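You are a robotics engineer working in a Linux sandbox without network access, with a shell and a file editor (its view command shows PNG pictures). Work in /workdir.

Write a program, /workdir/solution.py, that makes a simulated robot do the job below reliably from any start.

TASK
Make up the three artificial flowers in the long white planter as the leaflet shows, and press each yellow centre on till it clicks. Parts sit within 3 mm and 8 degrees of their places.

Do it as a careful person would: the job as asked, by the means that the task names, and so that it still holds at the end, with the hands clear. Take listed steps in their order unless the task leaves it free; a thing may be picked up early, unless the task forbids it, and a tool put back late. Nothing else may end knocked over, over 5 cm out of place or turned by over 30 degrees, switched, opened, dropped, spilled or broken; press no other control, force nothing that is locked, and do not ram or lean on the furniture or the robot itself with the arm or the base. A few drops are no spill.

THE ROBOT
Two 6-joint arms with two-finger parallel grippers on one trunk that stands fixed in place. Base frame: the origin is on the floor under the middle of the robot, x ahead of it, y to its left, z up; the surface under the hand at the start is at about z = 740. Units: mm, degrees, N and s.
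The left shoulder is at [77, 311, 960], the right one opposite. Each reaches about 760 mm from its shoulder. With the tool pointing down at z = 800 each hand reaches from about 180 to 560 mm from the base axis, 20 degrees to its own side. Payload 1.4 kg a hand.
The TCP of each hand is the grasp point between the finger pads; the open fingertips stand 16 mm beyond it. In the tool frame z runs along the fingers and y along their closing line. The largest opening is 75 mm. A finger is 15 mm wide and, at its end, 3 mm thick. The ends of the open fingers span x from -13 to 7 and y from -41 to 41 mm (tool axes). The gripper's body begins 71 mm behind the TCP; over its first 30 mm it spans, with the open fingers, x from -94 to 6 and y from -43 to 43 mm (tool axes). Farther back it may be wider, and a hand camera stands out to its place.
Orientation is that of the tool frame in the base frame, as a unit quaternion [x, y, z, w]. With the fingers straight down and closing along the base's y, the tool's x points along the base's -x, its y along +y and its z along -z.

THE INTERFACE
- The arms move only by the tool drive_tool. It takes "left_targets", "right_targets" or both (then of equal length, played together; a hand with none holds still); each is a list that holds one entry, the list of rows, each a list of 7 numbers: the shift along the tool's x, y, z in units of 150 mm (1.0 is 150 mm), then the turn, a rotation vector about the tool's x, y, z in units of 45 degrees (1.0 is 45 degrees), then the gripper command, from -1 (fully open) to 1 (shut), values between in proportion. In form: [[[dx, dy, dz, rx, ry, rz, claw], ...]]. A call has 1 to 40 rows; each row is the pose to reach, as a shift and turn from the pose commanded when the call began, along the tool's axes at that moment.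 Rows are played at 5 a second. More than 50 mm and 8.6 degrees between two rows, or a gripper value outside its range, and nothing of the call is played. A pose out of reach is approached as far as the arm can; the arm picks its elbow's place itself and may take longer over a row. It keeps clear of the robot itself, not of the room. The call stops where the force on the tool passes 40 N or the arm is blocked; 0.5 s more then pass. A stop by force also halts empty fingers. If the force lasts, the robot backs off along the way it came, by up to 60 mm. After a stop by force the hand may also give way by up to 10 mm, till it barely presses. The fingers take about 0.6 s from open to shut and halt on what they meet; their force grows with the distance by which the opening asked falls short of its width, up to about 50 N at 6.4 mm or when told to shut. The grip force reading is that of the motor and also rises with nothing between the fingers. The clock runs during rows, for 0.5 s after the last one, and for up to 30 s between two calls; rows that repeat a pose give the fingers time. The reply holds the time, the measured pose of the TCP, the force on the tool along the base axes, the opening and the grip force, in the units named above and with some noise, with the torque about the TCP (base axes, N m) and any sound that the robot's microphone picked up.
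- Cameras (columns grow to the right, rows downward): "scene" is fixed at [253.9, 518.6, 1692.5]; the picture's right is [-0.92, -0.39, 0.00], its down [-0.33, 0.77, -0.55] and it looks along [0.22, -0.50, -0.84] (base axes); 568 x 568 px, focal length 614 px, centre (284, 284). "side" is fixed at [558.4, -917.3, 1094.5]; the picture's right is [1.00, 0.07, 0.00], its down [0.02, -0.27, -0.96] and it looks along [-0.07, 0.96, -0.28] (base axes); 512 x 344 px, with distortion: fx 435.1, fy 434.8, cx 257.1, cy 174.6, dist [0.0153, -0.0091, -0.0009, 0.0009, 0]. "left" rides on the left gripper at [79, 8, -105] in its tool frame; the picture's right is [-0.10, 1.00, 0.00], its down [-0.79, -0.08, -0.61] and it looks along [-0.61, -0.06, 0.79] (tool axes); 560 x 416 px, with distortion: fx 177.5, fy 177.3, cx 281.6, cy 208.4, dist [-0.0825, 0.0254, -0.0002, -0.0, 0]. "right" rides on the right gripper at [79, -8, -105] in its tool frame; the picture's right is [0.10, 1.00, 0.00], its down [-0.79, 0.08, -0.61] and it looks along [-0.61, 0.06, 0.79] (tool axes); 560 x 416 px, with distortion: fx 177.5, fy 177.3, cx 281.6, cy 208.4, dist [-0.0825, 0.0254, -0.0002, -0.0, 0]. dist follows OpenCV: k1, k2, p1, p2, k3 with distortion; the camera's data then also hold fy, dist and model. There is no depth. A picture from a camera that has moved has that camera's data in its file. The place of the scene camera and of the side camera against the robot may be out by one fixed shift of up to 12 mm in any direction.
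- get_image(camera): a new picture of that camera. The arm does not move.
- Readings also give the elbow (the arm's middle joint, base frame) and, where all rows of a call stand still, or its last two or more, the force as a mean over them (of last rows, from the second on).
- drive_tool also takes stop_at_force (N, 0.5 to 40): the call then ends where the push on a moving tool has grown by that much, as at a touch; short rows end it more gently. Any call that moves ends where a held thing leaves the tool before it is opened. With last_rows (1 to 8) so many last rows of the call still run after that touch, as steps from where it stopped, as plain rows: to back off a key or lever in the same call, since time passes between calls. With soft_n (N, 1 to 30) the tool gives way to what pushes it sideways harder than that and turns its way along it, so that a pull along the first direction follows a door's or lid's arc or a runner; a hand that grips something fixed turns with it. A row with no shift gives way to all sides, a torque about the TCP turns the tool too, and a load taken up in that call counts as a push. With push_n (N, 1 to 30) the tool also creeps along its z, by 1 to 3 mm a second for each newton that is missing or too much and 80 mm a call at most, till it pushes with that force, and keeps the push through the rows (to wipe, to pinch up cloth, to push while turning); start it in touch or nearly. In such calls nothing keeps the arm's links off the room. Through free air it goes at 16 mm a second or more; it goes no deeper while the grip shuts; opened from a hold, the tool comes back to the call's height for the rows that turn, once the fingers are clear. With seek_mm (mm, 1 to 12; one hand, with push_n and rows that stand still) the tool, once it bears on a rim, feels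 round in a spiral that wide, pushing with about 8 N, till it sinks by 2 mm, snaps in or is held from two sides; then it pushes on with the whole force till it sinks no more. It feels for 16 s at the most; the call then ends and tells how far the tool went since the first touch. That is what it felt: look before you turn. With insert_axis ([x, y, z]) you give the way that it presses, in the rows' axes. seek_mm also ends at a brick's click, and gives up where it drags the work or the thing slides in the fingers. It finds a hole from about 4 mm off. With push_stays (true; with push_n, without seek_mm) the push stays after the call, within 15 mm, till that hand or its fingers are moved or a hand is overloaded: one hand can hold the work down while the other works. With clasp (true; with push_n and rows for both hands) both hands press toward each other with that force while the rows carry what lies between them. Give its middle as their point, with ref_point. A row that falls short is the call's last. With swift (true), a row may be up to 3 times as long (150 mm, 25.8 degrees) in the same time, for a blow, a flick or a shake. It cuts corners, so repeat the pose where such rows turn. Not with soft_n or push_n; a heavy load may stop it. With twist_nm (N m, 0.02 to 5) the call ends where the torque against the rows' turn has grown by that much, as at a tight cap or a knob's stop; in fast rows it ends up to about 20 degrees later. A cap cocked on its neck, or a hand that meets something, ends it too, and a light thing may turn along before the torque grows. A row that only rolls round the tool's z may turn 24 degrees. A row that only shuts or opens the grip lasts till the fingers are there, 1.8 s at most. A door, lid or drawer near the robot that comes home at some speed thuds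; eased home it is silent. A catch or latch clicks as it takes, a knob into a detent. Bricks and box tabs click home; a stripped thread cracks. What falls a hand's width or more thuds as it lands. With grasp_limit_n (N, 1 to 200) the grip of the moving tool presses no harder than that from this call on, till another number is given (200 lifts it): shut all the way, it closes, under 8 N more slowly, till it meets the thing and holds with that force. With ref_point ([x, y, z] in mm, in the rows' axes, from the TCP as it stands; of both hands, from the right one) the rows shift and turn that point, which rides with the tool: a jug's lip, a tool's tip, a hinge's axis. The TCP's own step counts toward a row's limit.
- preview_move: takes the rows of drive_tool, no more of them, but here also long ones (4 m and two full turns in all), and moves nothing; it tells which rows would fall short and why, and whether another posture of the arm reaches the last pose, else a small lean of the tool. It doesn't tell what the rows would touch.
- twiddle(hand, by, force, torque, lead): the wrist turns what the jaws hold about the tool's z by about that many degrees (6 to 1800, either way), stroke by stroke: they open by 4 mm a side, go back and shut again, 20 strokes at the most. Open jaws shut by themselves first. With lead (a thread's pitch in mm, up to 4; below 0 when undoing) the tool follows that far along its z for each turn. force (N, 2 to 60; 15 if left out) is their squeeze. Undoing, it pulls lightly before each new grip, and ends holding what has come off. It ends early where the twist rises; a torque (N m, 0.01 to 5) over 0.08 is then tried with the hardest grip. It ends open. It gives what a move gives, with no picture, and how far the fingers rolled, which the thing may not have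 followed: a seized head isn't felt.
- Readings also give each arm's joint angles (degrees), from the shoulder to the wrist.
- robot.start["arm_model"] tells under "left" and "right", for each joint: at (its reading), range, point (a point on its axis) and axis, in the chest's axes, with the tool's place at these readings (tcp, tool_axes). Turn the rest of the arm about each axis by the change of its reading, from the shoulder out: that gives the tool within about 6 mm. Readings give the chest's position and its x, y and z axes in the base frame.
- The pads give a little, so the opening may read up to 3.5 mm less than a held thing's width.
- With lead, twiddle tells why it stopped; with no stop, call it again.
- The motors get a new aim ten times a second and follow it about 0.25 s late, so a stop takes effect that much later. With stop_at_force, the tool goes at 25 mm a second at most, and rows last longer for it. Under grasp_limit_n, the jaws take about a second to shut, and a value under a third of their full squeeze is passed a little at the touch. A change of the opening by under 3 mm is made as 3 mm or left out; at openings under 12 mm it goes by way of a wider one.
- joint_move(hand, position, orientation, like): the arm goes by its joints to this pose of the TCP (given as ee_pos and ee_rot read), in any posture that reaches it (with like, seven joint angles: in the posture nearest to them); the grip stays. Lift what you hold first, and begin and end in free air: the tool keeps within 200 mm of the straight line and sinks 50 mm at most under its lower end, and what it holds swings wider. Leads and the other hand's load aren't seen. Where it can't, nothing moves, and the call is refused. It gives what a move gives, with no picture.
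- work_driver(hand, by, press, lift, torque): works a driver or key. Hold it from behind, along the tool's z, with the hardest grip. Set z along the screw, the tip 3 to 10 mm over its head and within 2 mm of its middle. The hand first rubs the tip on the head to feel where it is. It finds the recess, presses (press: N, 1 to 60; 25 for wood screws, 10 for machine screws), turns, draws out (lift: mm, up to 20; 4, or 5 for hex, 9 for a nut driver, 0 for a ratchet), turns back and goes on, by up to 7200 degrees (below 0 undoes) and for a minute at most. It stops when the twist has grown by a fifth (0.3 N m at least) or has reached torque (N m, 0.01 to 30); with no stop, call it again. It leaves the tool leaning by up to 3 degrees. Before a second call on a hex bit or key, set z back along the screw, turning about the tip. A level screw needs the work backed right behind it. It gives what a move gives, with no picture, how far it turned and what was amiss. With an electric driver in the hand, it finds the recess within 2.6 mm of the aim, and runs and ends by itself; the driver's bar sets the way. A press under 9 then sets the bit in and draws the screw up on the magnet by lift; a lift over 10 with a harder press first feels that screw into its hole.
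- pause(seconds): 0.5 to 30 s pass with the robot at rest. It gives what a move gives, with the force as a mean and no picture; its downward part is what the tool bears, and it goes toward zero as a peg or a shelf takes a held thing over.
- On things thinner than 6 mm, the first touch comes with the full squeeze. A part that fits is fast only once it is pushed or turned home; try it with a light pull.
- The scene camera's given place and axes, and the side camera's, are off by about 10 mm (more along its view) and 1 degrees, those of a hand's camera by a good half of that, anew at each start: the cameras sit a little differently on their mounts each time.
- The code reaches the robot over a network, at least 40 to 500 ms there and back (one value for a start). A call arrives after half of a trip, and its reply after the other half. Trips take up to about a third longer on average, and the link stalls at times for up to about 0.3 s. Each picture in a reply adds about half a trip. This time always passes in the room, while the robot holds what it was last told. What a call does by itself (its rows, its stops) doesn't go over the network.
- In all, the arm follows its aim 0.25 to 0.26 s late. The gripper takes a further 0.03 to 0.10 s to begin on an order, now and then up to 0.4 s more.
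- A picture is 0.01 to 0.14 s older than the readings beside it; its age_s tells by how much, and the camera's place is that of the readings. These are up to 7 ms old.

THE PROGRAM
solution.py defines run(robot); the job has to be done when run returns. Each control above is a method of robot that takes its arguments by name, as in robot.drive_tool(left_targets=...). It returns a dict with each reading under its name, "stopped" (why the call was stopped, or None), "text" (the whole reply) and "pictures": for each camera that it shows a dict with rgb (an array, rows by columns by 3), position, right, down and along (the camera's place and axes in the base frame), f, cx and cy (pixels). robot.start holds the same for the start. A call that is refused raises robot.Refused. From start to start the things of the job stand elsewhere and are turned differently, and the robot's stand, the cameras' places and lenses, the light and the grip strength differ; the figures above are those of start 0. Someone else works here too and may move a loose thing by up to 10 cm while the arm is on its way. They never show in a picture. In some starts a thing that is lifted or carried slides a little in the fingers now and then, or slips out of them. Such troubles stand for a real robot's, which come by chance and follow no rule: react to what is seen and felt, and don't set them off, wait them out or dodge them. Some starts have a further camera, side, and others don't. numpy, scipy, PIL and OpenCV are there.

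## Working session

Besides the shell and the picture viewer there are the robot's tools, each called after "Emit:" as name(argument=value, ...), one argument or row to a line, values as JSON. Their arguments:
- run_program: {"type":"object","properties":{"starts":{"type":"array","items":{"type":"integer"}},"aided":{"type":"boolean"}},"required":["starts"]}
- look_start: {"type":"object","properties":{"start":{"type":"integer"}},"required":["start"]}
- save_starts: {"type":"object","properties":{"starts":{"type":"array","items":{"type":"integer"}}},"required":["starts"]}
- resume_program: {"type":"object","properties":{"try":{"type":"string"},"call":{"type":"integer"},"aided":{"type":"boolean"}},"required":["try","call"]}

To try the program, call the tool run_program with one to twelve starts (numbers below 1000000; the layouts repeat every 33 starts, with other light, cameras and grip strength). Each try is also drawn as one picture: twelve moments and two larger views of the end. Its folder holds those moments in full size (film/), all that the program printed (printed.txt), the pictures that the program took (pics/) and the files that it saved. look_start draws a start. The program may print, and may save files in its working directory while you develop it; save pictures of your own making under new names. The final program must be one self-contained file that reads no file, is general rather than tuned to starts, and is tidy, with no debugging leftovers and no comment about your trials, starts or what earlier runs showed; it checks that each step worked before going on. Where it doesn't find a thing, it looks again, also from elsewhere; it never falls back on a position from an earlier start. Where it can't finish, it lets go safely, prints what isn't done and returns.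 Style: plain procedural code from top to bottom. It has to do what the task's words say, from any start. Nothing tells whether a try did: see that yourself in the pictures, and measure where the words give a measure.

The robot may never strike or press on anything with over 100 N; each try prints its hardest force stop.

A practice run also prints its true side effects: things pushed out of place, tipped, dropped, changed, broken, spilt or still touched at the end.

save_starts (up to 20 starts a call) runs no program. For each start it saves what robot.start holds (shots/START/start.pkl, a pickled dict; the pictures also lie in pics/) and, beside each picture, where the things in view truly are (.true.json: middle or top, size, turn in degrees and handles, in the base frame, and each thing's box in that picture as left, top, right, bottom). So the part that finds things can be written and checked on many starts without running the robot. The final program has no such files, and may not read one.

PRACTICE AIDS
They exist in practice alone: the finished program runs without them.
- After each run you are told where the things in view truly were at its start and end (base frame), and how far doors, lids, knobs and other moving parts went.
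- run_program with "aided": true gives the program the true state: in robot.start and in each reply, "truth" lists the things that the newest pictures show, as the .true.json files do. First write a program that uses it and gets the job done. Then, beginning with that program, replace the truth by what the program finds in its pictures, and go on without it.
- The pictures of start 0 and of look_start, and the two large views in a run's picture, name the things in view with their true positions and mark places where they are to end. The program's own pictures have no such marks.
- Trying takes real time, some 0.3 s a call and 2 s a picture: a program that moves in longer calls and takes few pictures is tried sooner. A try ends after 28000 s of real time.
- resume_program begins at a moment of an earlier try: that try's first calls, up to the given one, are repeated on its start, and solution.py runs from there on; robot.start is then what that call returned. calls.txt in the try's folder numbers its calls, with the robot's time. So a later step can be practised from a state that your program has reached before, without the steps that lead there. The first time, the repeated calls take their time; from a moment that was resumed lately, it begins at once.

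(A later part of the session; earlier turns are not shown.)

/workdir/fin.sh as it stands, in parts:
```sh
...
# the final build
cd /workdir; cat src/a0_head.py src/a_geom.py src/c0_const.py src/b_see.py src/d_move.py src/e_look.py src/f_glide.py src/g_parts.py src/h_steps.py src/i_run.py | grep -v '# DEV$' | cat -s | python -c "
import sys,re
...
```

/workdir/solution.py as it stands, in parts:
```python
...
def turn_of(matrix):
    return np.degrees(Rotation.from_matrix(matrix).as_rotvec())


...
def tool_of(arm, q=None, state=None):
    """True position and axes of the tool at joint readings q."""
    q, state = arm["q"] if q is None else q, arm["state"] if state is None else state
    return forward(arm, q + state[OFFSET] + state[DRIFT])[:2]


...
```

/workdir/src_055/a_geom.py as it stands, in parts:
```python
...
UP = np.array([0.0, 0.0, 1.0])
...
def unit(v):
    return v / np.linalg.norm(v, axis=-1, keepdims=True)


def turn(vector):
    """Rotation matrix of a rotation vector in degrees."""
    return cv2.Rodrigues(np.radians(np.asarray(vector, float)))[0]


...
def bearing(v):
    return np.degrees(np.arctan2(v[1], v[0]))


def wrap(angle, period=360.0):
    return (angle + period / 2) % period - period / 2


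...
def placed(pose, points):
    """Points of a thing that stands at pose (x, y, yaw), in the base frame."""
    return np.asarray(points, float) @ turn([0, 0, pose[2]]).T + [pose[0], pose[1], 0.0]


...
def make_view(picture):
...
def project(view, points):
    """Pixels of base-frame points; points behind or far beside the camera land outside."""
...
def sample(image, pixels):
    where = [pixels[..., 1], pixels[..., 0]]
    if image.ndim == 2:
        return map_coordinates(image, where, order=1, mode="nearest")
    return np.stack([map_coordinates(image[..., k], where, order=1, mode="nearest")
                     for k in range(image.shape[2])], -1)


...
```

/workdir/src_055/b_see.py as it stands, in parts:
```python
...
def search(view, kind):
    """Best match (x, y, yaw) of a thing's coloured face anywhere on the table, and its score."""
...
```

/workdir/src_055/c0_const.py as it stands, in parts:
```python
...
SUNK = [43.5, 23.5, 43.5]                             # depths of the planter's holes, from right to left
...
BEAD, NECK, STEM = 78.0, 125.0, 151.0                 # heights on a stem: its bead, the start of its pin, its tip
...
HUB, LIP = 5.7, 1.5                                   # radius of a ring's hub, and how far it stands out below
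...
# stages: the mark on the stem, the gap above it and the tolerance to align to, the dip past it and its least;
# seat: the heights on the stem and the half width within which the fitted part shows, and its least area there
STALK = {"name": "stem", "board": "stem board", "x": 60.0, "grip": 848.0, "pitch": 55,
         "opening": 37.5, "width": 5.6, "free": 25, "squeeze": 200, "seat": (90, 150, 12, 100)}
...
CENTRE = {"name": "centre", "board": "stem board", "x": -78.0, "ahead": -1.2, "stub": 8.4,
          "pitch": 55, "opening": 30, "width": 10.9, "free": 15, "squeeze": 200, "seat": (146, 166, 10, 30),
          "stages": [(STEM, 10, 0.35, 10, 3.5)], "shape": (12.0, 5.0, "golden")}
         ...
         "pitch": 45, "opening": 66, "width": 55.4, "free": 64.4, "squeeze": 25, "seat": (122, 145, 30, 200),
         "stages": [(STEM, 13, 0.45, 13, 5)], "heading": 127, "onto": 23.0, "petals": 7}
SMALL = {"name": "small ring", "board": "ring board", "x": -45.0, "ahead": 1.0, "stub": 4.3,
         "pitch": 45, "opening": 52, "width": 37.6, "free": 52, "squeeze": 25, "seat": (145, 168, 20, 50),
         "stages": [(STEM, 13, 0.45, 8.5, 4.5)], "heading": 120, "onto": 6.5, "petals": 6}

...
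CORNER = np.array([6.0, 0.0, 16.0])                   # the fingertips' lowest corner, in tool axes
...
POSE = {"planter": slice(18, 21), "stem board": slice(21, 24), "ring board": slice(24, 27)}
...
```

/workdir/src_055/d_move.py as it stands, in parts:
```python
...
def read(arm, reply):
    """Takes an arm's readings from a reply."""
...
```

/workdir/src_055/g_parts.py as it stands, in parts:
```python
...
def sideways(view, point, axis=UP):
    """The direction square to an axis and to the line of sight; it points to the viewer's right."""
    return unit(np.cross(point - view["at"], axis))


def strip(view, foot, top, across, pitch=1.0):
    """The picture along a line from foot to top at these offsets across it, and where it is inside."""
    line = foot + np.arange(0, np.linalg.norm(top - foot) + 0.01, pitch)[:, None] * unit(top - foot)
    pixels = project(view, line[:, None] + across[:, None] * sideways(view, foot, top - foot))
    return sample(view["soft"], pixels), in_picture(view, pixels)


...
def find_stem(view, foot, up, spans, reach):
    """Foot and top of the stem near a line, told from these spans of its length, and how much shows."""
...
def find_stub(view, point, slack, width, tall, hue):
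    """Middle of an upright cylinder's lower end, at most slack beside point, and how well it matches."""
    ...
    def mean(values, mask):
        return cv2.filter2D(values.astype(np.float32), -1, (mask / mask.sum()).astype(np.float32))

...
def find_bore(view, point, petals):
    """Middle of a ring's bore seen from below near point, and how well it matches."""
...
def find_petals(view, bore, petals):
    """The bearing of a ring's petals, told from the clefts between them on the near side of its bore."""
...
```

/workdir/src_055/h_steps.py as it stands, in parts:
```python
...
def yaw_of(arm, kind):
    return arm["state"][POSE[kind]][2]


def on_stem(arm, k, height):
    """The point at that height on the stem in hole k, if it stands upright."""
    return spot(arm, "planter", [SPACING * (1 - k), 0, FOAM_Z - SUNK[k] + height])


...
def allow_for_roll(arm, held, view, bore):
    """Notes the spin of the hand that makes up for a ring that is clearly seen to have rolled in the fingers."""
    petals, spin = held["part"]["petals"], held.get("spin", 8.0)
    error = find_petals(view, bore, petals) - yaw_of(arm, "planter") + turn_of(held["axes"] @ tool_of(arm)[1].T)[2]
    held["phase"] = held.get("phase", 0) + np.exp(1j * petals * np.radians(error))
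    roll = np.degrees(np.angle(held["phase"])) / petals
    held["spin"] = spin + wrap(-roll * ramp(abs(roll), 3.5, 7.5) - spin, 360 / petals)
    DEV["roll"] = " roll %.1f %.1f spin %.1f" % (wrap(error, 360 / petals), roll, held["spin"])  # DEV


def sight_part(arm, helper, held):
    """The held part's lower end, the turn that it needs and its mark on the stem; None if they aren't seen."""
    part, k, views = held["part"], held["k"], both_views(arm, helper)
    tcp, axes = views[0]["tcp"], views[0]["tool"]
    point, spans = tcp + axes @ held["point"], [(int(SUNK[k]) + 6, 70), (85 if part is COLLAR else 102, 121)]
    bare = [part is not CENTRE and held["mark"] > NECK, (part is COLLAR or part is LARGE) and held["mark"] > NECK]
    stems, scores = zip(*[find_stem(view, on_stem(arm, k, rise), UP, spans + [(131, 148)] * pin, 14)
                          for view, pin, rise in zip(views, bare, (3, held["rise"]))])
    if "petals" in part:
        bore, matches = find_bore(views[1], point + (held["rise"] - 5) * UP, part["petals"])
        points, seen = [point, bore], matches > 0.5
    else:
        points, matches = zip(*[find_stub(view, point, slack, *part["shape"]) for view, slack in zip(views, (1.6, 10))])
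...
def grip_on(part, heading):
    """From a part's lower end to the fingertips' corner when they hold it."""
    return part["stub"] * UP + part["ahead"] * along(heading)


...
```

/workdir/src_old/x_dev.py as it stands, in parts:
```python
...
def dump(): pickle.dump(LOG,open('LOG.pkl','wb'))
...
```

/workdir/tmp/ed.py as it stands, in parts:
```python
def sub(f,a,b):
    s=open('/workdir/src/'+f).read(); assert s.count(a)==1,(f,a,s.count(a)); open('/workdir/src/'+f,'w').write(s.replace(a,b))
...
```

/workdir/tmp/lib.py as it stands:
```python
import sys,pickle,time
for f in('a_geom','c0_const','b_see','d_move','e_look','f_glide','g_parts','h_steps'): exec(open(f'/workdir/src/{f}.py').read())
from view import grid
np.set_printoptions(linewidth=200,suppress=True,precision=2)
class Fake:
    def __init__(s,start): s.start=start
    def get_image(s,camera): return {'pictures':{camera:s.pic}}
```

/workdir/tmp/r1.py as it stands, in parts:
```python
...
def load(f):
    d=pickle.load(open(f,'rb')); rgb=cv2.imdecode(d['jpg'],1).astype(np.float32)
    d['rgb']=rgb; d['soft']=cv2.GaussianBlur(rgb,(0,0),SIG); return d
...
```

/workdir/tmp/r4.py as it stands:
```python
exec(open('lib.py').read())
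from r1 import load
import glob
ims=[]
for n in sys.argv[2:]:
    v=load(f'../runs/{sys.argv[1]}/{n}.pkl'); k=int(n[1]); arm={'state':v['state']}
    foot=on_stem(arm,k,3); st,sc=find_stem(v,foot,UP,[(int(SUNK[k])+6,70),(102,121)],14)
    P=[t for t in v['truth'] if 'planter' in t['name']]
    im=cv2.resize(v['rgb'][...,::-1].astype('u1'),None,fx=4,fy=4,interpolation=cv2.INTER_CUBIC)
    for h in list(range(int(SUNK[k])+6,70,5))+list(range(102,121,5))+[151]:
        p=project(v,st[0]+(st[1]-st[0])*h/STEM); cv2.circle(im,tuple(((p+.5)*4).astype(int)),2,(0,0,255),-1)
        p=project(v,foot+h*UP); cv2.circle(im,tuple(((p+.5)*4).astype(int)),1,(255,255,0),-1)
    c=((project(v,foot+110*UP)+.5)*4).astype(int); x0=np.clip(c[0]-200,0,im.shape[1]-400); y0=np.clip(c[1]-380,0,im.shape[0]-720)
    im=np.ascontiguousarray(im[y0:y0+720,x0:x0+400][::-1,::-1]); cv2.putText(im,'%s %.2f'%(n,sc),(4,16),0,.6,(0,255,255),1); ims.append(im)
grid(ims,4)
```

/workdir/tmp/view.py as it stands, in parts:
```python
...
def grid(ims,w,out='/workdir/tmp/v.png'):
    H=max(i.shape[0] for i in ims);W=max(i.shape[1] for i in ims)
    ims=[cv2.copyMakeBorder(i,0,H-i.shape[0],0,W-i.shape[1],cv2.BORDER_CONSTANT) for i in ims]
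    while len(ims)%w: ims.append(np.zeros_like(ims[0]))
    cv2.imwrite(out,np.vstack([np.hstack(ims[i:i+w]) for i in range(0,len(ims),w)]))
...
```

View /workdir/tmp/v.png

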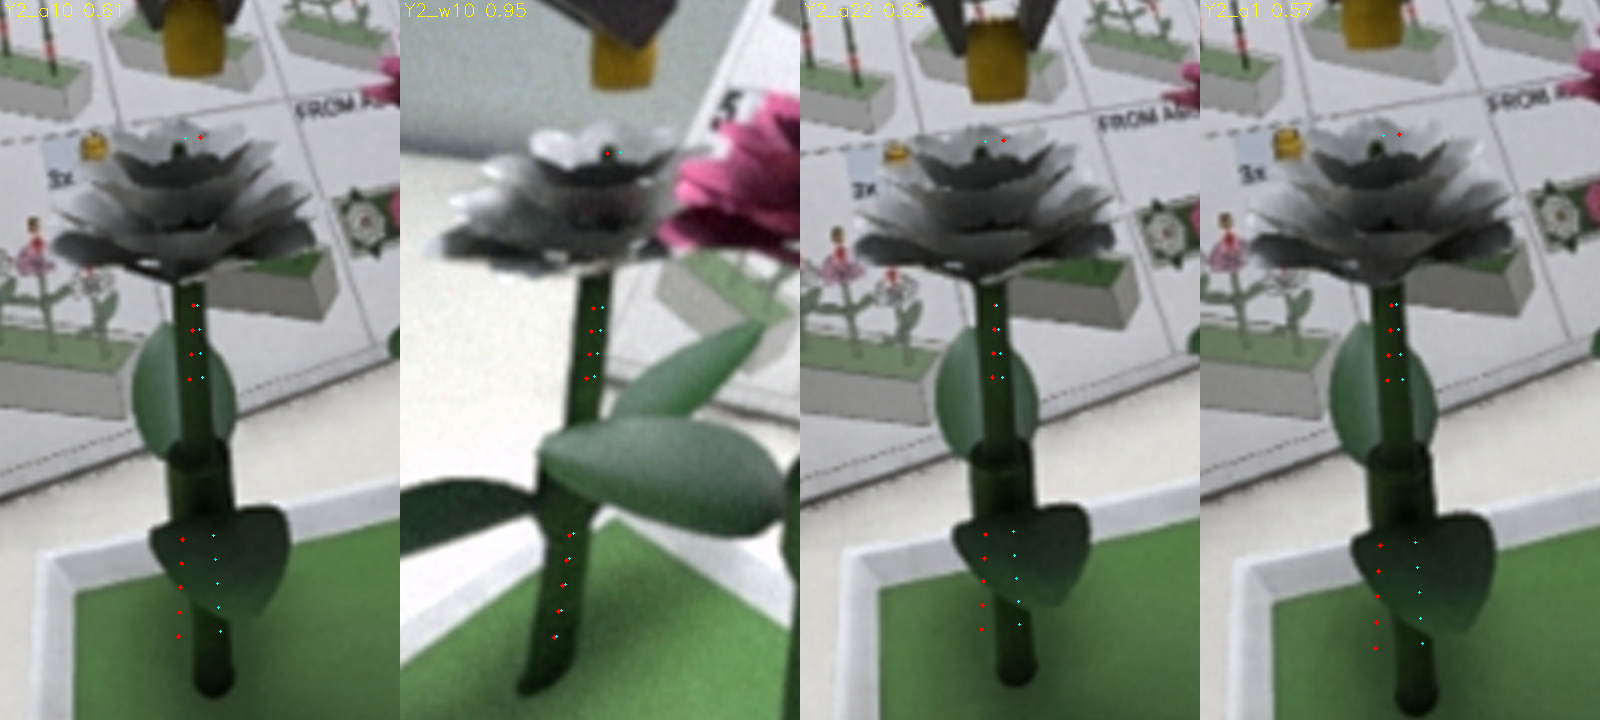

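```bash
cd /workdir/tmp && cat > r5.py <<'E'
exec(open('lib.py').read())
from r1 import load
import glob
from multiprocessing import Pool
def one(f):
    v=load(f); k=int(f.split('/')[-1][1]); arm={'state':v['state']}; foot=on_stem(arm,k,3); s=int(SUNK[k])
    T=v['truth']; P=[t for t in T if 'planter' in t['name']]
    C=[t for t in T if 'centre' in t['name'] and t['centre'][2]>850]; S=[t for t in T if 'small' in t['name']]
    if not(P and C and S): return None
    P=P[0]; pose=v['state'][POSE['planter']]
    to=lambda c: placed(pose,(np.array(c,float)-[*P['centre'][:2],0])@turn(P['yaw']*UP))
    tip=v['tcp']+v['tool']@CORNER; c=min((to(t['centre']) for t in C),key=lambda c:np.linalg.norm(c-tip)); r=min((to(t['centre']) for t in S),key=lambda c:np.linalg.norm(c-foot-145*UP))
    if np.linalg.norm(c-tip)>14 or np.linalg.norm(r-foot-145*UP)>20: return None
    p,m=find_stub(v,tip-grip_on(CENTRE,bearing(v['tool'][:,2])),1.6,*CENTRE['shape']); side=sideways(v,p)
    out=[]
    for spans in ([(s+6,70),(102,121)],[(s-4,70),(102,121)],[(s+6,70),(102,121),(141,150)],[(s-4,70),(102,121),(141,150)]):
        st,sc=find_stem(v,foot,UP,spans,14); out.append([(st[1]-p)@side-(r-c)@side,sc,(st[1]-st[0])@side])
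    return f,np.array(out)
if __name__=='__main__':
    F=sorted(f for f in glob.glob('../runs/0*/Y[012]_a*.pkl') if int(f.split('/')[2][:3])>=36)
    with Pool(2) as p: D=[d for d in p.map(one,F,8) if d]
    pickle.dump(D,open('ys.pkl','wb')); A=np.array([d[1] for d in D]); ok=np.array(['1021' not in d[0] for d in D])
    print(len(D),'mean',A[ok,:,0].mean(0),'sd',A[ok,:,0].std(0),'score p1,p10,p50',np.percentile(A[:,:,1],[0,1,10,50],axis=0).T.round(2).tolist())
    print('diff to old sd',(A[ok,:,0]-A[ok,:1,0]).std(0))
    for f,o in D:
        if np.ptp(o[:,0])>0.7: print(f[8:-4],o[:,0].round(1),o[:,1].round(2))
E
time python r5.py | head -70
```

```text
367 mean [-0.49 -0.51 -0.42 -0.45] sd [0.66 0.59 0.68 0.65] score p1,p10,p50 [[0.53, 0.58, 0.71, 0.89], [0.53, 0.59, 0.71, 0.88], [0.47, 0.49, 0.64, 0.77], [0.48, 0.53, 0.64, 0.77]]
diff to old sd [0.   0.29 0.31 0.39]
039_start163/Y2_a1 [ 3.4 -0.7  3.7 -0.8] [0.62 0.63 0.51 0.55]
050_start191/Y1_a1 [-2.8 -2.5 -0.2 -0.2] [0.63 0.63 0.57 0.57]
053_start1001/Y0_a1 [0.4 0.5 3.9 3.9] [0.53 0.53 0.56 0.56]
053_start1007/Y1_a1 [-4.  -0.6 -0.4 -0.4] [0.53 0.53 0.48 0.48]
054_start1001/Y0_a1 [1.6 1.5 2.8 2.9] [0.62 0.62 0.61 0.61]
060_start1021/Y2_a1 [ 3.5 -1.4  3.4 -1.3] [0.57 0.59 0.47 0.52]
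060_start1021/Y2_a10 [ 3.5 -1.2  3.4 -1.2] [0.61 0.64 0.5  0.55]
060_start1021/Y2_a22 [ 4.2 -0.4  4.9 -0.5] [0.62 0.65 0.51 0.56]
060_start1021/Y2_a30 [ 4.4  0.   4.5 -0. ] [0.62 0.66 0.51 0.57]
060_start1021/Y2_a43 [4.2 0.4 4.3 0.4] [0.6  0.63 0.5  0.54]
060_start1021/Y2_a47 [4.  0.2 4.5 0.2] [0.63 0.63 0.52 0.55]
060_start1021/Y2_a54 [4.4 0.4 0.4 0.4] [0.6  0.64 0.51 0.56]
060_start1021/Y2_a56 [4.7 0.2 4.8 0.1] [0.61 0.62 0.51 0.55]
060_start1021/Y2_a62 [ 3.8 -0.2  3.8 -0.3] [0.6  0.62 0.49 0.53]
060_start1021/Y2_a66 [ 4.4 -0.1  4.9 -0.1] [0.59 0.62 0.48 0.54]
060_start1021/Y2_a83 [ 3.4 -0.8  4.9 -0.7] [0.61 0.64 0.5  0.54]
060_start1021/Y2_a85 [ 3.6 -0.2 -0.3 -0.3] [0.59 0.64 0.49 0.55]
060_start1021/Y2_a9 [ 3.8 -1.   3.6 -1. ] [0.6  0.62 0.5  0.54]
060_start1021/Y2_a91 [ 3.3 -0.1  3.4 -0.2] [0.61 0.63 0.5  0.55]
real	0m28.147s
user	0m53.009s
sys	0m1.586s
```

```bash
cd /workdir/tmp && cat > r6.py <<'E'
exec(open('lib.py').read())
from r1 import load
import glob
from multiprocessing import Pool
def one(f):
    n=f.split('/')[-1]; v=load(f); k=int(n[1]); T=n[0]; own=n[3]=='a'; arm={'state':v['state']}; s=int(SUNK[k])
    foot=on_stem(arm,k,3 if own else 8 if T in'LS' else 4)
    pin=(T in 'LS' if own else T=='L')
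    out=[]
    for lo in(6,0,-4,-8):
        st,sc=find_stem(v,foot,UP,[(s+lo,70),(85 if T=='C' else 102,121)]+[(131,148)]*pin,14); out.append([(st[1]-foot)@sideways(v,foot),sc])
    return f,T+n[3],np.array(out)
if __name__=='__main__':
    F=sorted(f for f in glob.glob('../runs/0*/[CLSY][012]_[aw]*.pkl') if int(f.split('/')[2][:3])>=41)
    with Pool(2) as p: D=[d for d in p.map(one,F,8) if d]
    for key in sorted({d[1] for d in D}):
        A=np.array([d[2] for d in D if d[1]==key]); df=A[:,:,0]-A[:,:1,0]
        print(key,len(A),'mean diff',df.mean(0)[1:],'mad',np.median(abs(df),0)[1:],'p99',np.percentile(abs(df),99,axis=0)[1:],'min score',A[:,:,1].min(0),'p2',np.percentile(A[:,:,1],2,axis=0))
    for f,key,o in D:
        if np.ptp(o[:,0])>0.7 and '1021/Y2' not in f: print(f[8:-4],o[:,0].round(1),o[:,1].round(2))
E
time python r6.py | head -50; python r4.py 050_start191 Y1_a1 Y1_a9 ../054_start1001/x 2>/dev/null; ls ../runs/050_start191/Y1_a*
```

```text
Ca 442 mean diff [ 0. -0. -0.] mad [0.02 0.02 0.02] p99 [0.08 0.11 0.13] min score [0.9  0.9  0.9  0.89] p2 [0.91 0.91 0.91 0.91]
Cw 442 mean diff [-0.01 -0.01 -0.01] mad [0.01 0.02 0.02] p99 [0.05 0.06 0.06] min score [0.84 0.85 0.83 0.82] p2 [0.86 0.87 0.85 0.84]
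La 236 mean diff [0.   0.01 0.01] mad [0.01 0.01 0.02] p99 [0.06 0.05 0.07] min score [0.59 0.6  0.61 0.62] p2 [0.66 0.67 0.68 0.69]
Lw 236 mean diff [-0. -0. -0.] mad [0. 0. 0.] p99 [0. 0. 0.] min score [0.74 0.74 0.74 0.74] p2 [0.75 0.75 0.75 0.75]
Sa 237 mean diff [0.   0.   0.01] mad [0.01 0.02 0.02] p99 [0.06 0.07 0.07] min score [0.4  0.43 0.45 0.47] p2 [0.45 0.48 0.5  0.52]
Sw 237 mean diff [-0.  0.  0.] mad [0. 0. 0.] p99 [0. 0. 0.] min score [0.82 0.82 0.82 0.82] p2 [0.86 0.86 0.86 0.86]
Ya 261 mean diff [-0.22 -0.23 -0.25] mad [0.02 0.03 0.03] p99 [4.64 4.66 4.65] min score [0.53 0.53 0.53 0.53] p2 [0.58 0.59 0.59 0.6 ]
Yw 261 mean diff [-0.  0.  0.] mad [0.01 0.02 0.02] p99 [0.07 0.09 0.1 ] min score [0.87 0.86 0.83 0.81] p2 [0.88 0.89 0.86 0.83]
053_start1007/Y1_a1 [-2.  -2.1  1.4 -2.2] [0.53 0.53 0.53 0.53]
../runs/050_start191/Y1_a1.pkl
../runs/050_start191/Y1_a5.pkl
real	2m49.535s
user	5m18.213s
sys	0m9.996s
```

```bash
cd /workdir/tmp && sed -i 's/int(SUNK\[k\]) + 6, 70/int(SUNK[k]) - 4, 70/' ../src/h_steps.py && grep -c "SUNK\[k\]) - 4" ../src/h_steps.py; sed -n '/^def make_view/,/^def project/p' ../src/a_geom.py; cat > r7.py <<'E'
exec(open('lib.py').read())
from r1 import load
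import json,glob
D=[d for d in pickle.load(open('rings.pkl','rb')) if d['m']>.5]
out=[]
for d in D:
    w=load(d['f']); k=int(d['tag'][1]); foot=on_stem({'state':w['state']},k,8)
    st,sc=find_stem(w,foot,UP,[(int(SUNK[k])-4,70),(102,121)]+[(131,148)]*(d['tag'][0]=='L'),14)
    d['lean']=np.degrees((st[1]-st[0])@sideways(w,foot)/STEM)
    p=project(w,d['bore']).astype(int); x0,y0=max(p[0]-60,0),max(p[1]-60,0)
    d['view']={k:w[k] for k in('f','c','dist','at','axes')}; d['view']['c']=np.array(w['c'])-[x0,y0]; d['crop']=w['rgb'][y0:y0+120,x0:x0+120].astype('u1')
    del d['ws'],d['as_']
pickle.dump(D,open('rings2.pkl','wb'))
for T in 'LS':
    e=np.array([[d['old'],d['lean']] for d in D if d['tag'][0]==T]); print(T,'lean mean %.1f sd %.1f'%(e[:,1].mean(),e[:,1].std()),'fit',np.polyfit(e[:,1],e[:,0],1),'corr %.2f'%np.corrcoef(e.T)[0,1])
print(open('../runs/055_start1018/pics/587_left.json').read()[:700])
E
time python r7.py
```

```text
3
def make_view(picture):
    rgb = picture["rgb"].astype(np.float32)
    fy = picture.get("fy", picture["f"])
    return {"rgb": rgb, "soft": cv2.GaussianBlur(rgb, (0, 0), 0.8),
            "f": np.array([picture["f"], fy]), "c": np.array([picture["cx"], picture["cy"]]),
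            "dist": np.array(picture.get("dist", np.zeros(5)), float),
            "at": np.array(picture["position"], float),
            "axes": np.array([picture["right"], picture["down"], picture["along"]], float).T}


def project(view, points):
L lean mean 0.0 sd 0.5 fit [0.64 0.4 ] corr 0.18
S lean mean 0.0 sd 0.6 fit [1.02 1.38] corr 0.26
{"position": [396.9, 14.0, 873.4], "right": [0.7633, 0.6444, 0.0479], "down": [-0.4446, 0.47, 0.7625], "along": [0.4688, -0.6032, 0.6452], "f": 177.5, "cx": 281.6, "cy": 208.4, "fy": 177.3, "dist": [-0.0825, 0.0254, -0.0002, -0.0, 0], "model": "radial", "age_s": 0.037}
real	0m35.906s
user	0m34.887s
sys	0m0.553s
```

```bash
cd /workdir/tmp && cat > r8.py <<'E'
exec(open('lib.py').read())
import json
def raw(run,n):
    p=json.load(open(f'../runs/{run}/pics/{n}.json')); p['rgb']=cv2.imread(f'../runs/{run}/pics/{n}.png')[...,::-1]; return make_view(p)
def back(v,uv,dist):
    x=cv2.undistortPoints(np.array([[uv]],float),np.array([[v['f'][0],0,v['c'][0]],[0,v['f'][1],v['c'][1]],[0,0,1]]),v['dist'])[0,0]
    d=v['axes']@np.r_[x,1]; return v['at']+d*dist/np.linalg.norm(d[:2])
if __name__=='__main__':
  ims=[]
  for n,uv,yaw in(('587_left',(378,175.3),160),('591_left',(375.5,169.5),151),('597_left',(375,172.5),151)):
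    v=raw('055_start1018',n); p=back(v,uv,170); bore,m=find_bore(v,p,6)
    print(n,project(v,bore),'%.2f'%m,'err',wrap(find_petals(v,bore,6)-yaw,60),[round(wrap(find_petals(v,bore+dx*sideways(v,bore),6)-yaw,60),1) for dx in(-1,-.5,.5,1)],'rel',wrap(yaw-bearing(v['at']-bore),60))
    im=strip(dict(v,soft=v['rgb']),bore-8*UP,bore+28*UP,np.arange(-25,25.01,0.1),0.1)[0][::-1,:,::-1].astype('u1').copy(); cv2.circle(im,(250,280),3,(0,255,0),-1); ims.append(im)
  grid(ims,3)
E
python r8.py
```

```text
587_left [378.67 175.9 ] 0.69 err 7.118481676510726 [np.float64(13.7), np.float64(10.4), np.float64(3.8), np.float64(0.5)] rel -1.4027679511030158
591_left [375.74 170.  ] 0.70 err 2.6991825238359866 [np.float64(9.7), np.float64(6.2), np.float64(-0.7), np.float64(-4.2)] rel -9.039563377832394
597_left [375.35 173.03] 0.67 err 2.78954953295937 [np.float64(10.4), np.float64(6.6), np.float64(-1.0), np.float64(-4.9)] rel -9.20703926536774
```

View /workdir/tmp/v.png

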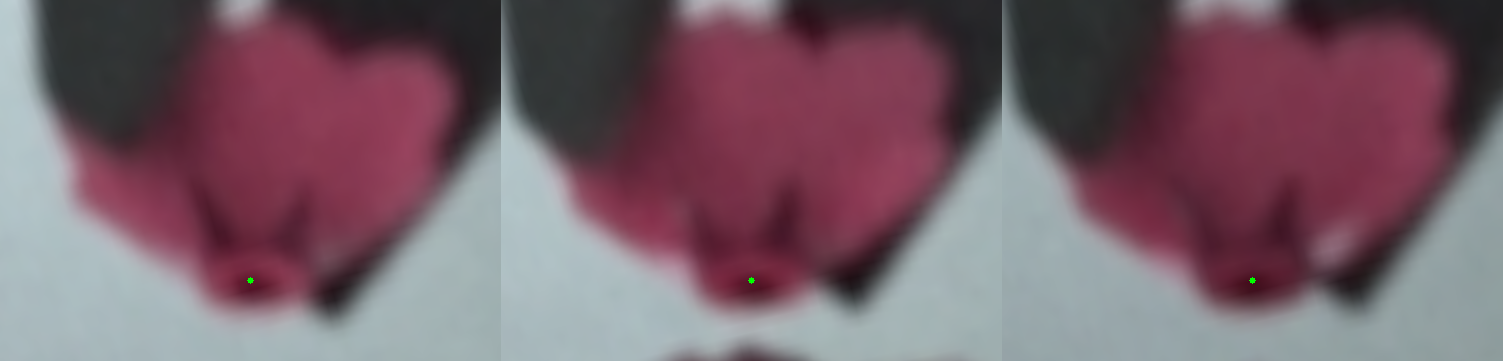

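```bash
cd /workdir/tmp && cat > r9.py <<'E'
exec(open('lib.py').read())
from scipy.optimize import minimize
D=pickle.load(open('rings2.pkl','rb'))
for d in D:
    d['view']['rgb']=d['crop'].astype(np.float32); d['view']['soft']=cv2.GaussianBlur(d['view']['rgb'],(0,0),0.8)
def rimfit(view,bore,petals,R,Z,dR,dZ,pw,lo=-10,hi=70,gain=1.0,phases=None,full=False):
    period=360/petals; b=bearing(view['at']-bore)
    ang=b+np.arange(lo,hi+1,3.0)
    ph=b+np.arange(-period/2,period/2,1.0) if phases is None else phases
    notch=(np.abs(wrap(ang-ph[:,None],period))/(period/2))**pw
    r=R-dR*notch; z=Z-dZ*notch
    P=bore+np.stack([r*np.cos(np.radians(ang)),r*np.sin(np.radians(ang)),z],-1)
    lev=np.sqrt(view['soft']+4)
    px=project(view,P[None]+np.arange(-2,2.1,0.5)[:,None,None,None]*UP)
    nrm=unit(np.gradient(px,axis=2))[...,::-1]*[1,-1]
    e=np.linalg.norm(sample(lev,px+.7*nrm)-sample(lev,px-.7*nrm),axis=-1)
    s=np.tanh(e/gain).mean(-1).max(0)
    if full: return s
    return ph[s.argmax()],s.max()-np.median(s),s.max()
if __name__=='__main__':
  for T,pet,x0 in(('S',6,[20.5,15.5,2.5,2.4,2]),('L',7,[28,12,4,2,2])):
    E=[d for d in D if d['tag'][0]==T]; F=E[::7]
    cost=lambda x:-np.mean([rimfit(d['view'],d['bore'],pet,*x,gain=4,phases=np.array([d['yaw']]))[2] for d in F])
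    res=minimize(cost,x0,method='Nelder-Mead',options=dict(maxfev=250,initial_simplex=np.vstack([x0,x0+np.diag([1.5,1.5,1.5,1.5,.5])]))); print(T,res.x,res.fun)
    for gain in(1.5,4):
      for lo,hi in((-10,70),(5,80),(10,60)):
        o=np.array([rimfit(d['view'],d['bore'],pet,*res.x,lo=lo,hi=hi,gain=gain) for d in E]); e=wrap(o[:,0]-[d['yaw'] for d in E],360/pet)
        print('  ',gain,lo,hi,'mean %.1f sd %.1f'%(e.mean(),e.std()),'>3.5:',(abs(e-e.mean())>3.5).sum(),'max %.1f'%abs(e).max(),'corr old %.2f'%np.corrcoef(e,[d['old'] for d in E])[0,1])
E
time python r9.py
```

```text
S [21.98 14.37  3.59  1.96  1.32] -0.5754940509796143
   1.5 -10 70 mean -0.2 sd 2.2 >3.5: 38 max 7.0 corr old 0.49
   1.5 5 80 mean -0.2 sd 2.4 >3.5: 60 max 8.2 corr old 0.51
   1.5 10 60 mean -0.9 sd 1.8 >3.5: 23 max 6.0 corr old 0.57
   4 -10 70 mean -0.4 sd 1.8 >3.5: 18 max 7.0 corr old 0.56
   4 5 80 mean -0.2 sd 2.2 >3.5: 43 max 7.5 corr old 0.51
   4 10 60 mean -0.8 sd 1.8 >3.5: 20 max 6.0 corr old 0.56
L [29.35 10.38  3.49  1.23  1.53] -0.7184168100357056
   1.5 -10 70 mean 0.5 sd 1.6 >3.5: 15 max 7.5 corr old 0.53
   1.5 5 80 mean 1.4 sd 2.6 >3.5: 47 max 15.9 corr old 0.39
   1.5 10 60 mean 0.5 sd 1.7 >3.5: 14 max 6.5 corr old 0.48
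   4 -10 70 mean 0.3 sd 1.6 >3.5: 11 max 12.8 corr old 0.51
   4 5 80 mean 0.9 sd 1.9 >3.5: 18 max 13.8 corr old 0.45
   4 10 60 mean 0.4 sd 1.9 >3.5: 11 max 15.8 corr old 0.45
real	0m40.121s
user	0m37.314s
sys	0m2.916s
```

```bash
cd /workdir/tmp && cat > r10.py <<'E'
exec(open('r9.py').read().split("if __name__")[0])
def fp(view,bore,petals,slope=.5,r0=7,r1=10,lip=LIP,span=360,ch='mean',flat=0):
    angles = np.radians(bearing(view["at"] - bore) + np.linspace(-span, span, 61) / petals)
    radius, angle = np.meshgrid(np.arange(r0, r1, 0.3), angles, indexing="ij")
    points = bore + np.stack([radius * np.cos(angle), radius * np.sin(angle), lip + (radius - HUB) *slope], -1)
    grey = np.log(sample(getattr(view["rgb"],ch)(2), project(view, points)) + 4)
    if flat: grey=grey-np.polyval(np.polyfit(np.arange(61),grey.mean(0),flat),np.arange(61))
    return np.degrees(np.angle((grey * np.hanning(61) * np.exp(1j * petals * angle)).mean())) / petals
for kw in({},dict(slope=.95),dict(flat=1),dict(flat=1,slope=.95),dict(flat=1,r0=8,r1=11),dict(flat=1,r0=8,r1=12,slope=.8),dict(flat=1,ch='max'),dict(flat=1,span=450),dict(flat=2,span=450,r0=7.5,r1=11),dict(flat=1,r0=9,r1=13)):
    s=''
    for T,pet in(('S',6),('L',7)):
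        E=[d for d in D if d['tag'][0]==T]; e=wrap(np.array([fp(d['view'],d['bore'],pet,**kw)-d['yaw'] for d in E]),360/pet)
        s+=' | %s %s sd %.2f max %.1f'%(T,np.array([e[[d['tag'][1]==k for d in E]].mean() for k in'021']).round(1),e.std(),abs(e).max())
    print(kw,s)
for T,pet,x in(('S',6,[22,14.4,3.6,2,1.3]),('L',7,[29.35,10.4,3.5,1.2,1.5])):
    E=[d for d in D if d['tag'][0]==T]
    e=wrap(np.array([rimfit(d['view'],d['bore'],pet,*x,gain=4)[0]-d['yaw'] for d in E]),360/pet); o=np.array([d['old'] for d in E])
    for w in(.5,.7): m=w*e+(1-w)*o; print(T,w,'mean %.1f sd %.2f max %.1f'%(m.mean(),m.std(),abs(m).max()))
    m=np.where(e*o>0,np.sign(e)*np.minimum(abs(e),abs(o)),0); print(T,'min: mean %.1f sd %.2f max %.1f'%(m.mean(),m.std(),abs(m).max()))
E
python r10.py
```

```text
{}  | S [0.6 1.9 1.7] sd 2.19 max 8.3 | L [0.5 0.6 0.1] sd 1.81 max 8.8
{'slope': 0.95}  | S [1.2 1.8 2.4] sd 2.26 max 11.4 | L [-0.6 -0.6 -0.9] sd 1.94 max 7.6
{'flat': 1}  | S [0.8 2.1 2. ] sd 2.32 max 7.8 | L [0.4 0.5 0.1] sd 1.76 max 8.4
{'flat': 1, 'slope': 0.95}  | S [1.4 2.1 2.6] sd 2.41 max 11.2 | L [-0.6 -0.7 -0.9] sd 1.93 max 7.4
{'flat': 1, 'r0': 8, 'r1': 11}  | S [1.1 2.5 2.4] sd 2.44 max 10.1 | L [-0.1 -0.5 -0.2] sd 1.84 max 11.0
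{'flat': 1, 'r0': 8, 'r1': 12, 'slope': 0.8}  | S [2.1 2.5 3.1] sd 2.91 max 15.7 | L [-1.3 -2.7 -0.9] sd 2.72 max 20.0
{'flat': 1, 'ch': 'max'}  | S [0.8 2.1 1.9] sd 2.27 max 7.6 | L [0.5 0.5 0.1] sd 1.76 max 8.6
{'flat': 1, 'span': 450}  | S [0.9 2.1 2. ] sd 2.10 max 7.1 | L [0.7 0.8 0.2] sd 1.81 max 8.9
{'flat': 2, 'span': 450, 'r0': 7.5, 'r1': 11}  | S [1.1 2.3 2.2] sd 2.03 max 7.0 | L [ 0.4  0.2 -0. ] sd 1.84 max 8.5
{'flat': 1, 'r0': 9, 'r1': 13}  | S [2.4 3.2 3.3] sd 3.20 max 14.9 | L [-1.2 -3.5 -0.2] sd 3.34 max 20.5
S 0.5 mean 0.5 sd 1.77 max 6.1
S 0.7 mean 0.1 sd 1.73 max 6.5
S min: mean 0.2 sd 1.20 max 5.2
L 0.5 mean 0.4 sd 1.49 max 6.8
L 0.7 mean 0.4 sd 1.49 max 8.8
L min: mean 0.3 sd 1.04 max 5.5
```

```bash
cd /workdir && python - <<'E'
import glob,re,numpy as np
rows=[]
for f in sorted(glob.glob('runs/0[3456]*/out.txt')):
    tag=None
    for l in open(f):
        if l.startswith('====='): tag=l.split()[1]; seq=[]
        m=re.search(r'roll (\S+) (\S+) spin (\S+) \((\S+) (\S+) (\S+) y(\S+) t(\d+)',l)
        if m: seq.append([float(x) for x in m.groups()])
        if l.startswith('END') and tag and tag[0] in 'LS' and seq:
            P=re.search(r'P\(\S+ \S+ y(\S+)\)',l); per=360/7 if tag[0]=='L' else 60
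            if P: s=np.array(seq); rows.append((tag[0],per,(s[0,6]-float(P.group(1))+per/2)%per-per/2,s[:,0]))
ramp=lambda x,a,b:np.clip((x-a)/(b-a),0,1)
def play(m,per,pol,bias):
    done=0
    for n in range(1,len(m)+1):
        roll=np.angle(np.exp(2j*np.pi*(m[:n]-bias)/per).sum())*per/2/np.pi; want=-roll*pol(abs(roll),n)
        if abs(want-done)>4.2: done=want
    return done
pols={'old':(lambda r,n:ramp(r,3.5,7.5),0),'new':(lambda r,n:ramp(r-4/n,2,8),1.4),'new2':(lambda r,n:ramp(r-4/n,3,8),1.4),'new3':(lambda r,n:ramp(r-3/n,3,9),1.4)}
rs=np.random.RandomState(0)
for name,(pol,b) in pols.items():
  for T in 'LS':
    R=[r for r in rows if r[0]==T]; bias=b*(T=='S')
    e=np.array([t+play(m,per,pol,bias) for _,per,t,m in R])
    noisy=np.array([t+play(t+bias*0+1.5*(m-t)-.5*1.4*(T=='S'),per,pol,bias) for _,per,t,m in R])
    inj=[np.mean([abs(x+play(m-t+x,per,pol,bias))>8 for _,per,t,m in R]) for x in(-12,-9,9,12)]
    print(name,T,len(R),'max %.1f'%abs(e).max(),'| noise x1.5: >7.5:',(abs(noisy)>7.5).sum(),'max %.1f'%abs(noisy).max(),'| true roll -12,-9,9,12 fail',np.round(inj,2))
E
```

```text
old L 219 max 3.1 | noise x1.5: >7.5: 0 max 4.7 | true roll -12,-9,9,12 fail [0. 0. 0. 0.]
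old S 215 max 6.0 | noise x1.5: >7.5: 1 max 7.6 | true roll -12,-9,9,12 fail [0.01 0.13 0.   0.  ]
new L 219 max 4.3 | noise x1.5: >7.5: 0 max 6.0 | true roll -12,-9,9,12 fail [0.   0.05 0.02 0.  ]
new S 215 max 6.0 | noise x1.5: >7.5: 0 max 6.0 | true roll -12,-9,9,12 fail [0.   0.12 0.07 0.  ]
new2 L 219 max 4.9 | noise x1.5: >7.5: 0 max 4.3 | true roll -12,-9,9,12 fail [0.   0.08 0.03 0.  ]
new2 S 215 max 6.0 | noise x1.5: >7.5: 0 max 6.0 | true roll -12,-9,9,12 fail [0.   0.14 0.09 0.  ]
new3 L 219 max 4.3 | noise x1.5: >7.5: 0 max 6.0 | true roll -12,-9,9,12 fail [0.   0.11 0.04 0.  ]
new3 S 215 max 6.0 | noise x1.5: >7.5: 0 max 6.0 | true roll -12,-9,9,12 fail [0.   0.14 0.13 0.  ]
```

```bash
cd /workdir/tmp && python - <<'E'
from ed import *
sub('h_steps.py','''    error = find_petals(view, bore, petals) - yaw_of(arm, "planter") + turn_of(held["axes"] @ tool_of(arm)[1].T)[2]
    held["phase"] = held.get("phase", 0) + np.exp(1j * petals * np.radians(error))
    roll = np.degrees(np.angle(held["phase"])) / petals
    held["spin"] = spin + wrap(-roll * ramp(abs(roll), 3.5, 7.5) - spin, 360 / petals)
''','''    seen = find_petals(view, bore, petals) - held["part"]["skew"]
    error = seen - yaw_of(arm, "planter") + turn_of(held["axes"] @ tool_of(arm)[1].T)[2]
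    held["phase"] = held.get("phase", 0) + np.exp(1j * petals * np.radians(error))
    roll, doubt = np.degrees(np.angle(held["phase"])) / petals, 4 / abs(held["phase"])
    held["spin"] = spin + wrap(-roll * ramp(abs(roll) - doubt, 2, 8) - spin, 360 / petals)
''')
sub('c0_const.py','"petals": 7}','"petals": 7, "skew": 0.4}')
sub('c0_const.py','"petals": 6}','"petals": 6, "skew": 1.4}')
sub('c0_const.py','''and its least area there
''','''and its least area there;
# heading: of the hand against the planter; onto: how far a ring goes down the pin before it is let go;
# skew: by how much its petals seem turned when it is seen from below
''')
E
cd /workdir && ./fin.sh && diff tmp/final_055.py solution.py; cp solution.py tmp/final_061.py; rm -rf src_061; cp -r src src_061
```

```text
147c147,149
< # seat: the heights on the stem and the half width within which the fitted part shows, and its least area there
---
> # seat: the heights on the stem and the half width within which the fitted part shows, and its least area there;
> # heading: of the hand against the planter; onto: how far a ring goes down the pin before it is let go;
> # skew: by how much its petals seem turned when it is seen from below
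158c160
<          "stages": [(STEM, 13, 0.45, 13, 5)], "heading": 127, "onto": 23.0, "petals": 7}
---
>          "stages": [(STEM, 13, 0.45, 13, 5)], "heading": 127, "onto": 23.0, "petals": 7, "skew": 0.4}
161c163
<          "stages": [(STEM, 13, 0.45, 8.5, 4.5)], "heading": 120, "onto": 6.5, "petals": 6}
---
>          "stages": [(STEM, 13, 0.45, 8.5, 4.5)], "heading": 120, "onto": 6.5, "petals": 6, "skew": 1.4}
984c986,987
<     error = find_petals(view, bore, petals) - yaw_of(arm, "planter") + turn_of(held["axes"] @ tool_of(arm)[1].T)[2]
---
>     seen = find_petals(view, bore, petals) - held["part"]["skew"]
>     error = seen - yaw_of(arm, "planter") + turn_of(held["axes"] @ tool_of(arm)[1].T)[2]
986,987c989,990
<     roll = np.degrees(np.angle(held["phase"])) / petals
<     held["spin"] = spin + wrap(-roll * ramp(abs(roll), 3.5, 7.5) - spin, 360 / petals)
---
>     roll, doubt = np.degrees(np.angle(held["phase"])) / petals, 4 / abs(held["phase"])
>     held["spin"] = spin + wrap(-roll * ramp(abs(roll) - doubt, 2, 8) - spin, 360 / petals)
994c997
<     point, spans = tcp + axes @ held["point"], [(int(SUNK[k]) + 6, 70), (85 if part is COLLAR else 102, 121)]
---
>     point, spans = tcp + axes @ held["point"], [(int(SUNK[k]) - 4, 70), (85 if part is COLLAR else 102, 121)]
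1024c1027
<     views, spans = both_views(arm, helper), [(int(SUNK[k]) + 6, 70), (102, 121)]
---
>     views, spans = both_views(arm, helper), [(int(SUNK[k]) - 4, 70), (102, 121)]
1296c1299
<         stands = find_stem(views[1], foot, UP, [(int(SUNK[k]) + 6, 70), (102, 121)], 14)[1] > 0.35
---
>         stands = find_stem(views[1], foot, UP, [(int(SUNK[k]) - 4, 70), (102, 121)], 14)[1] > 0.35
```

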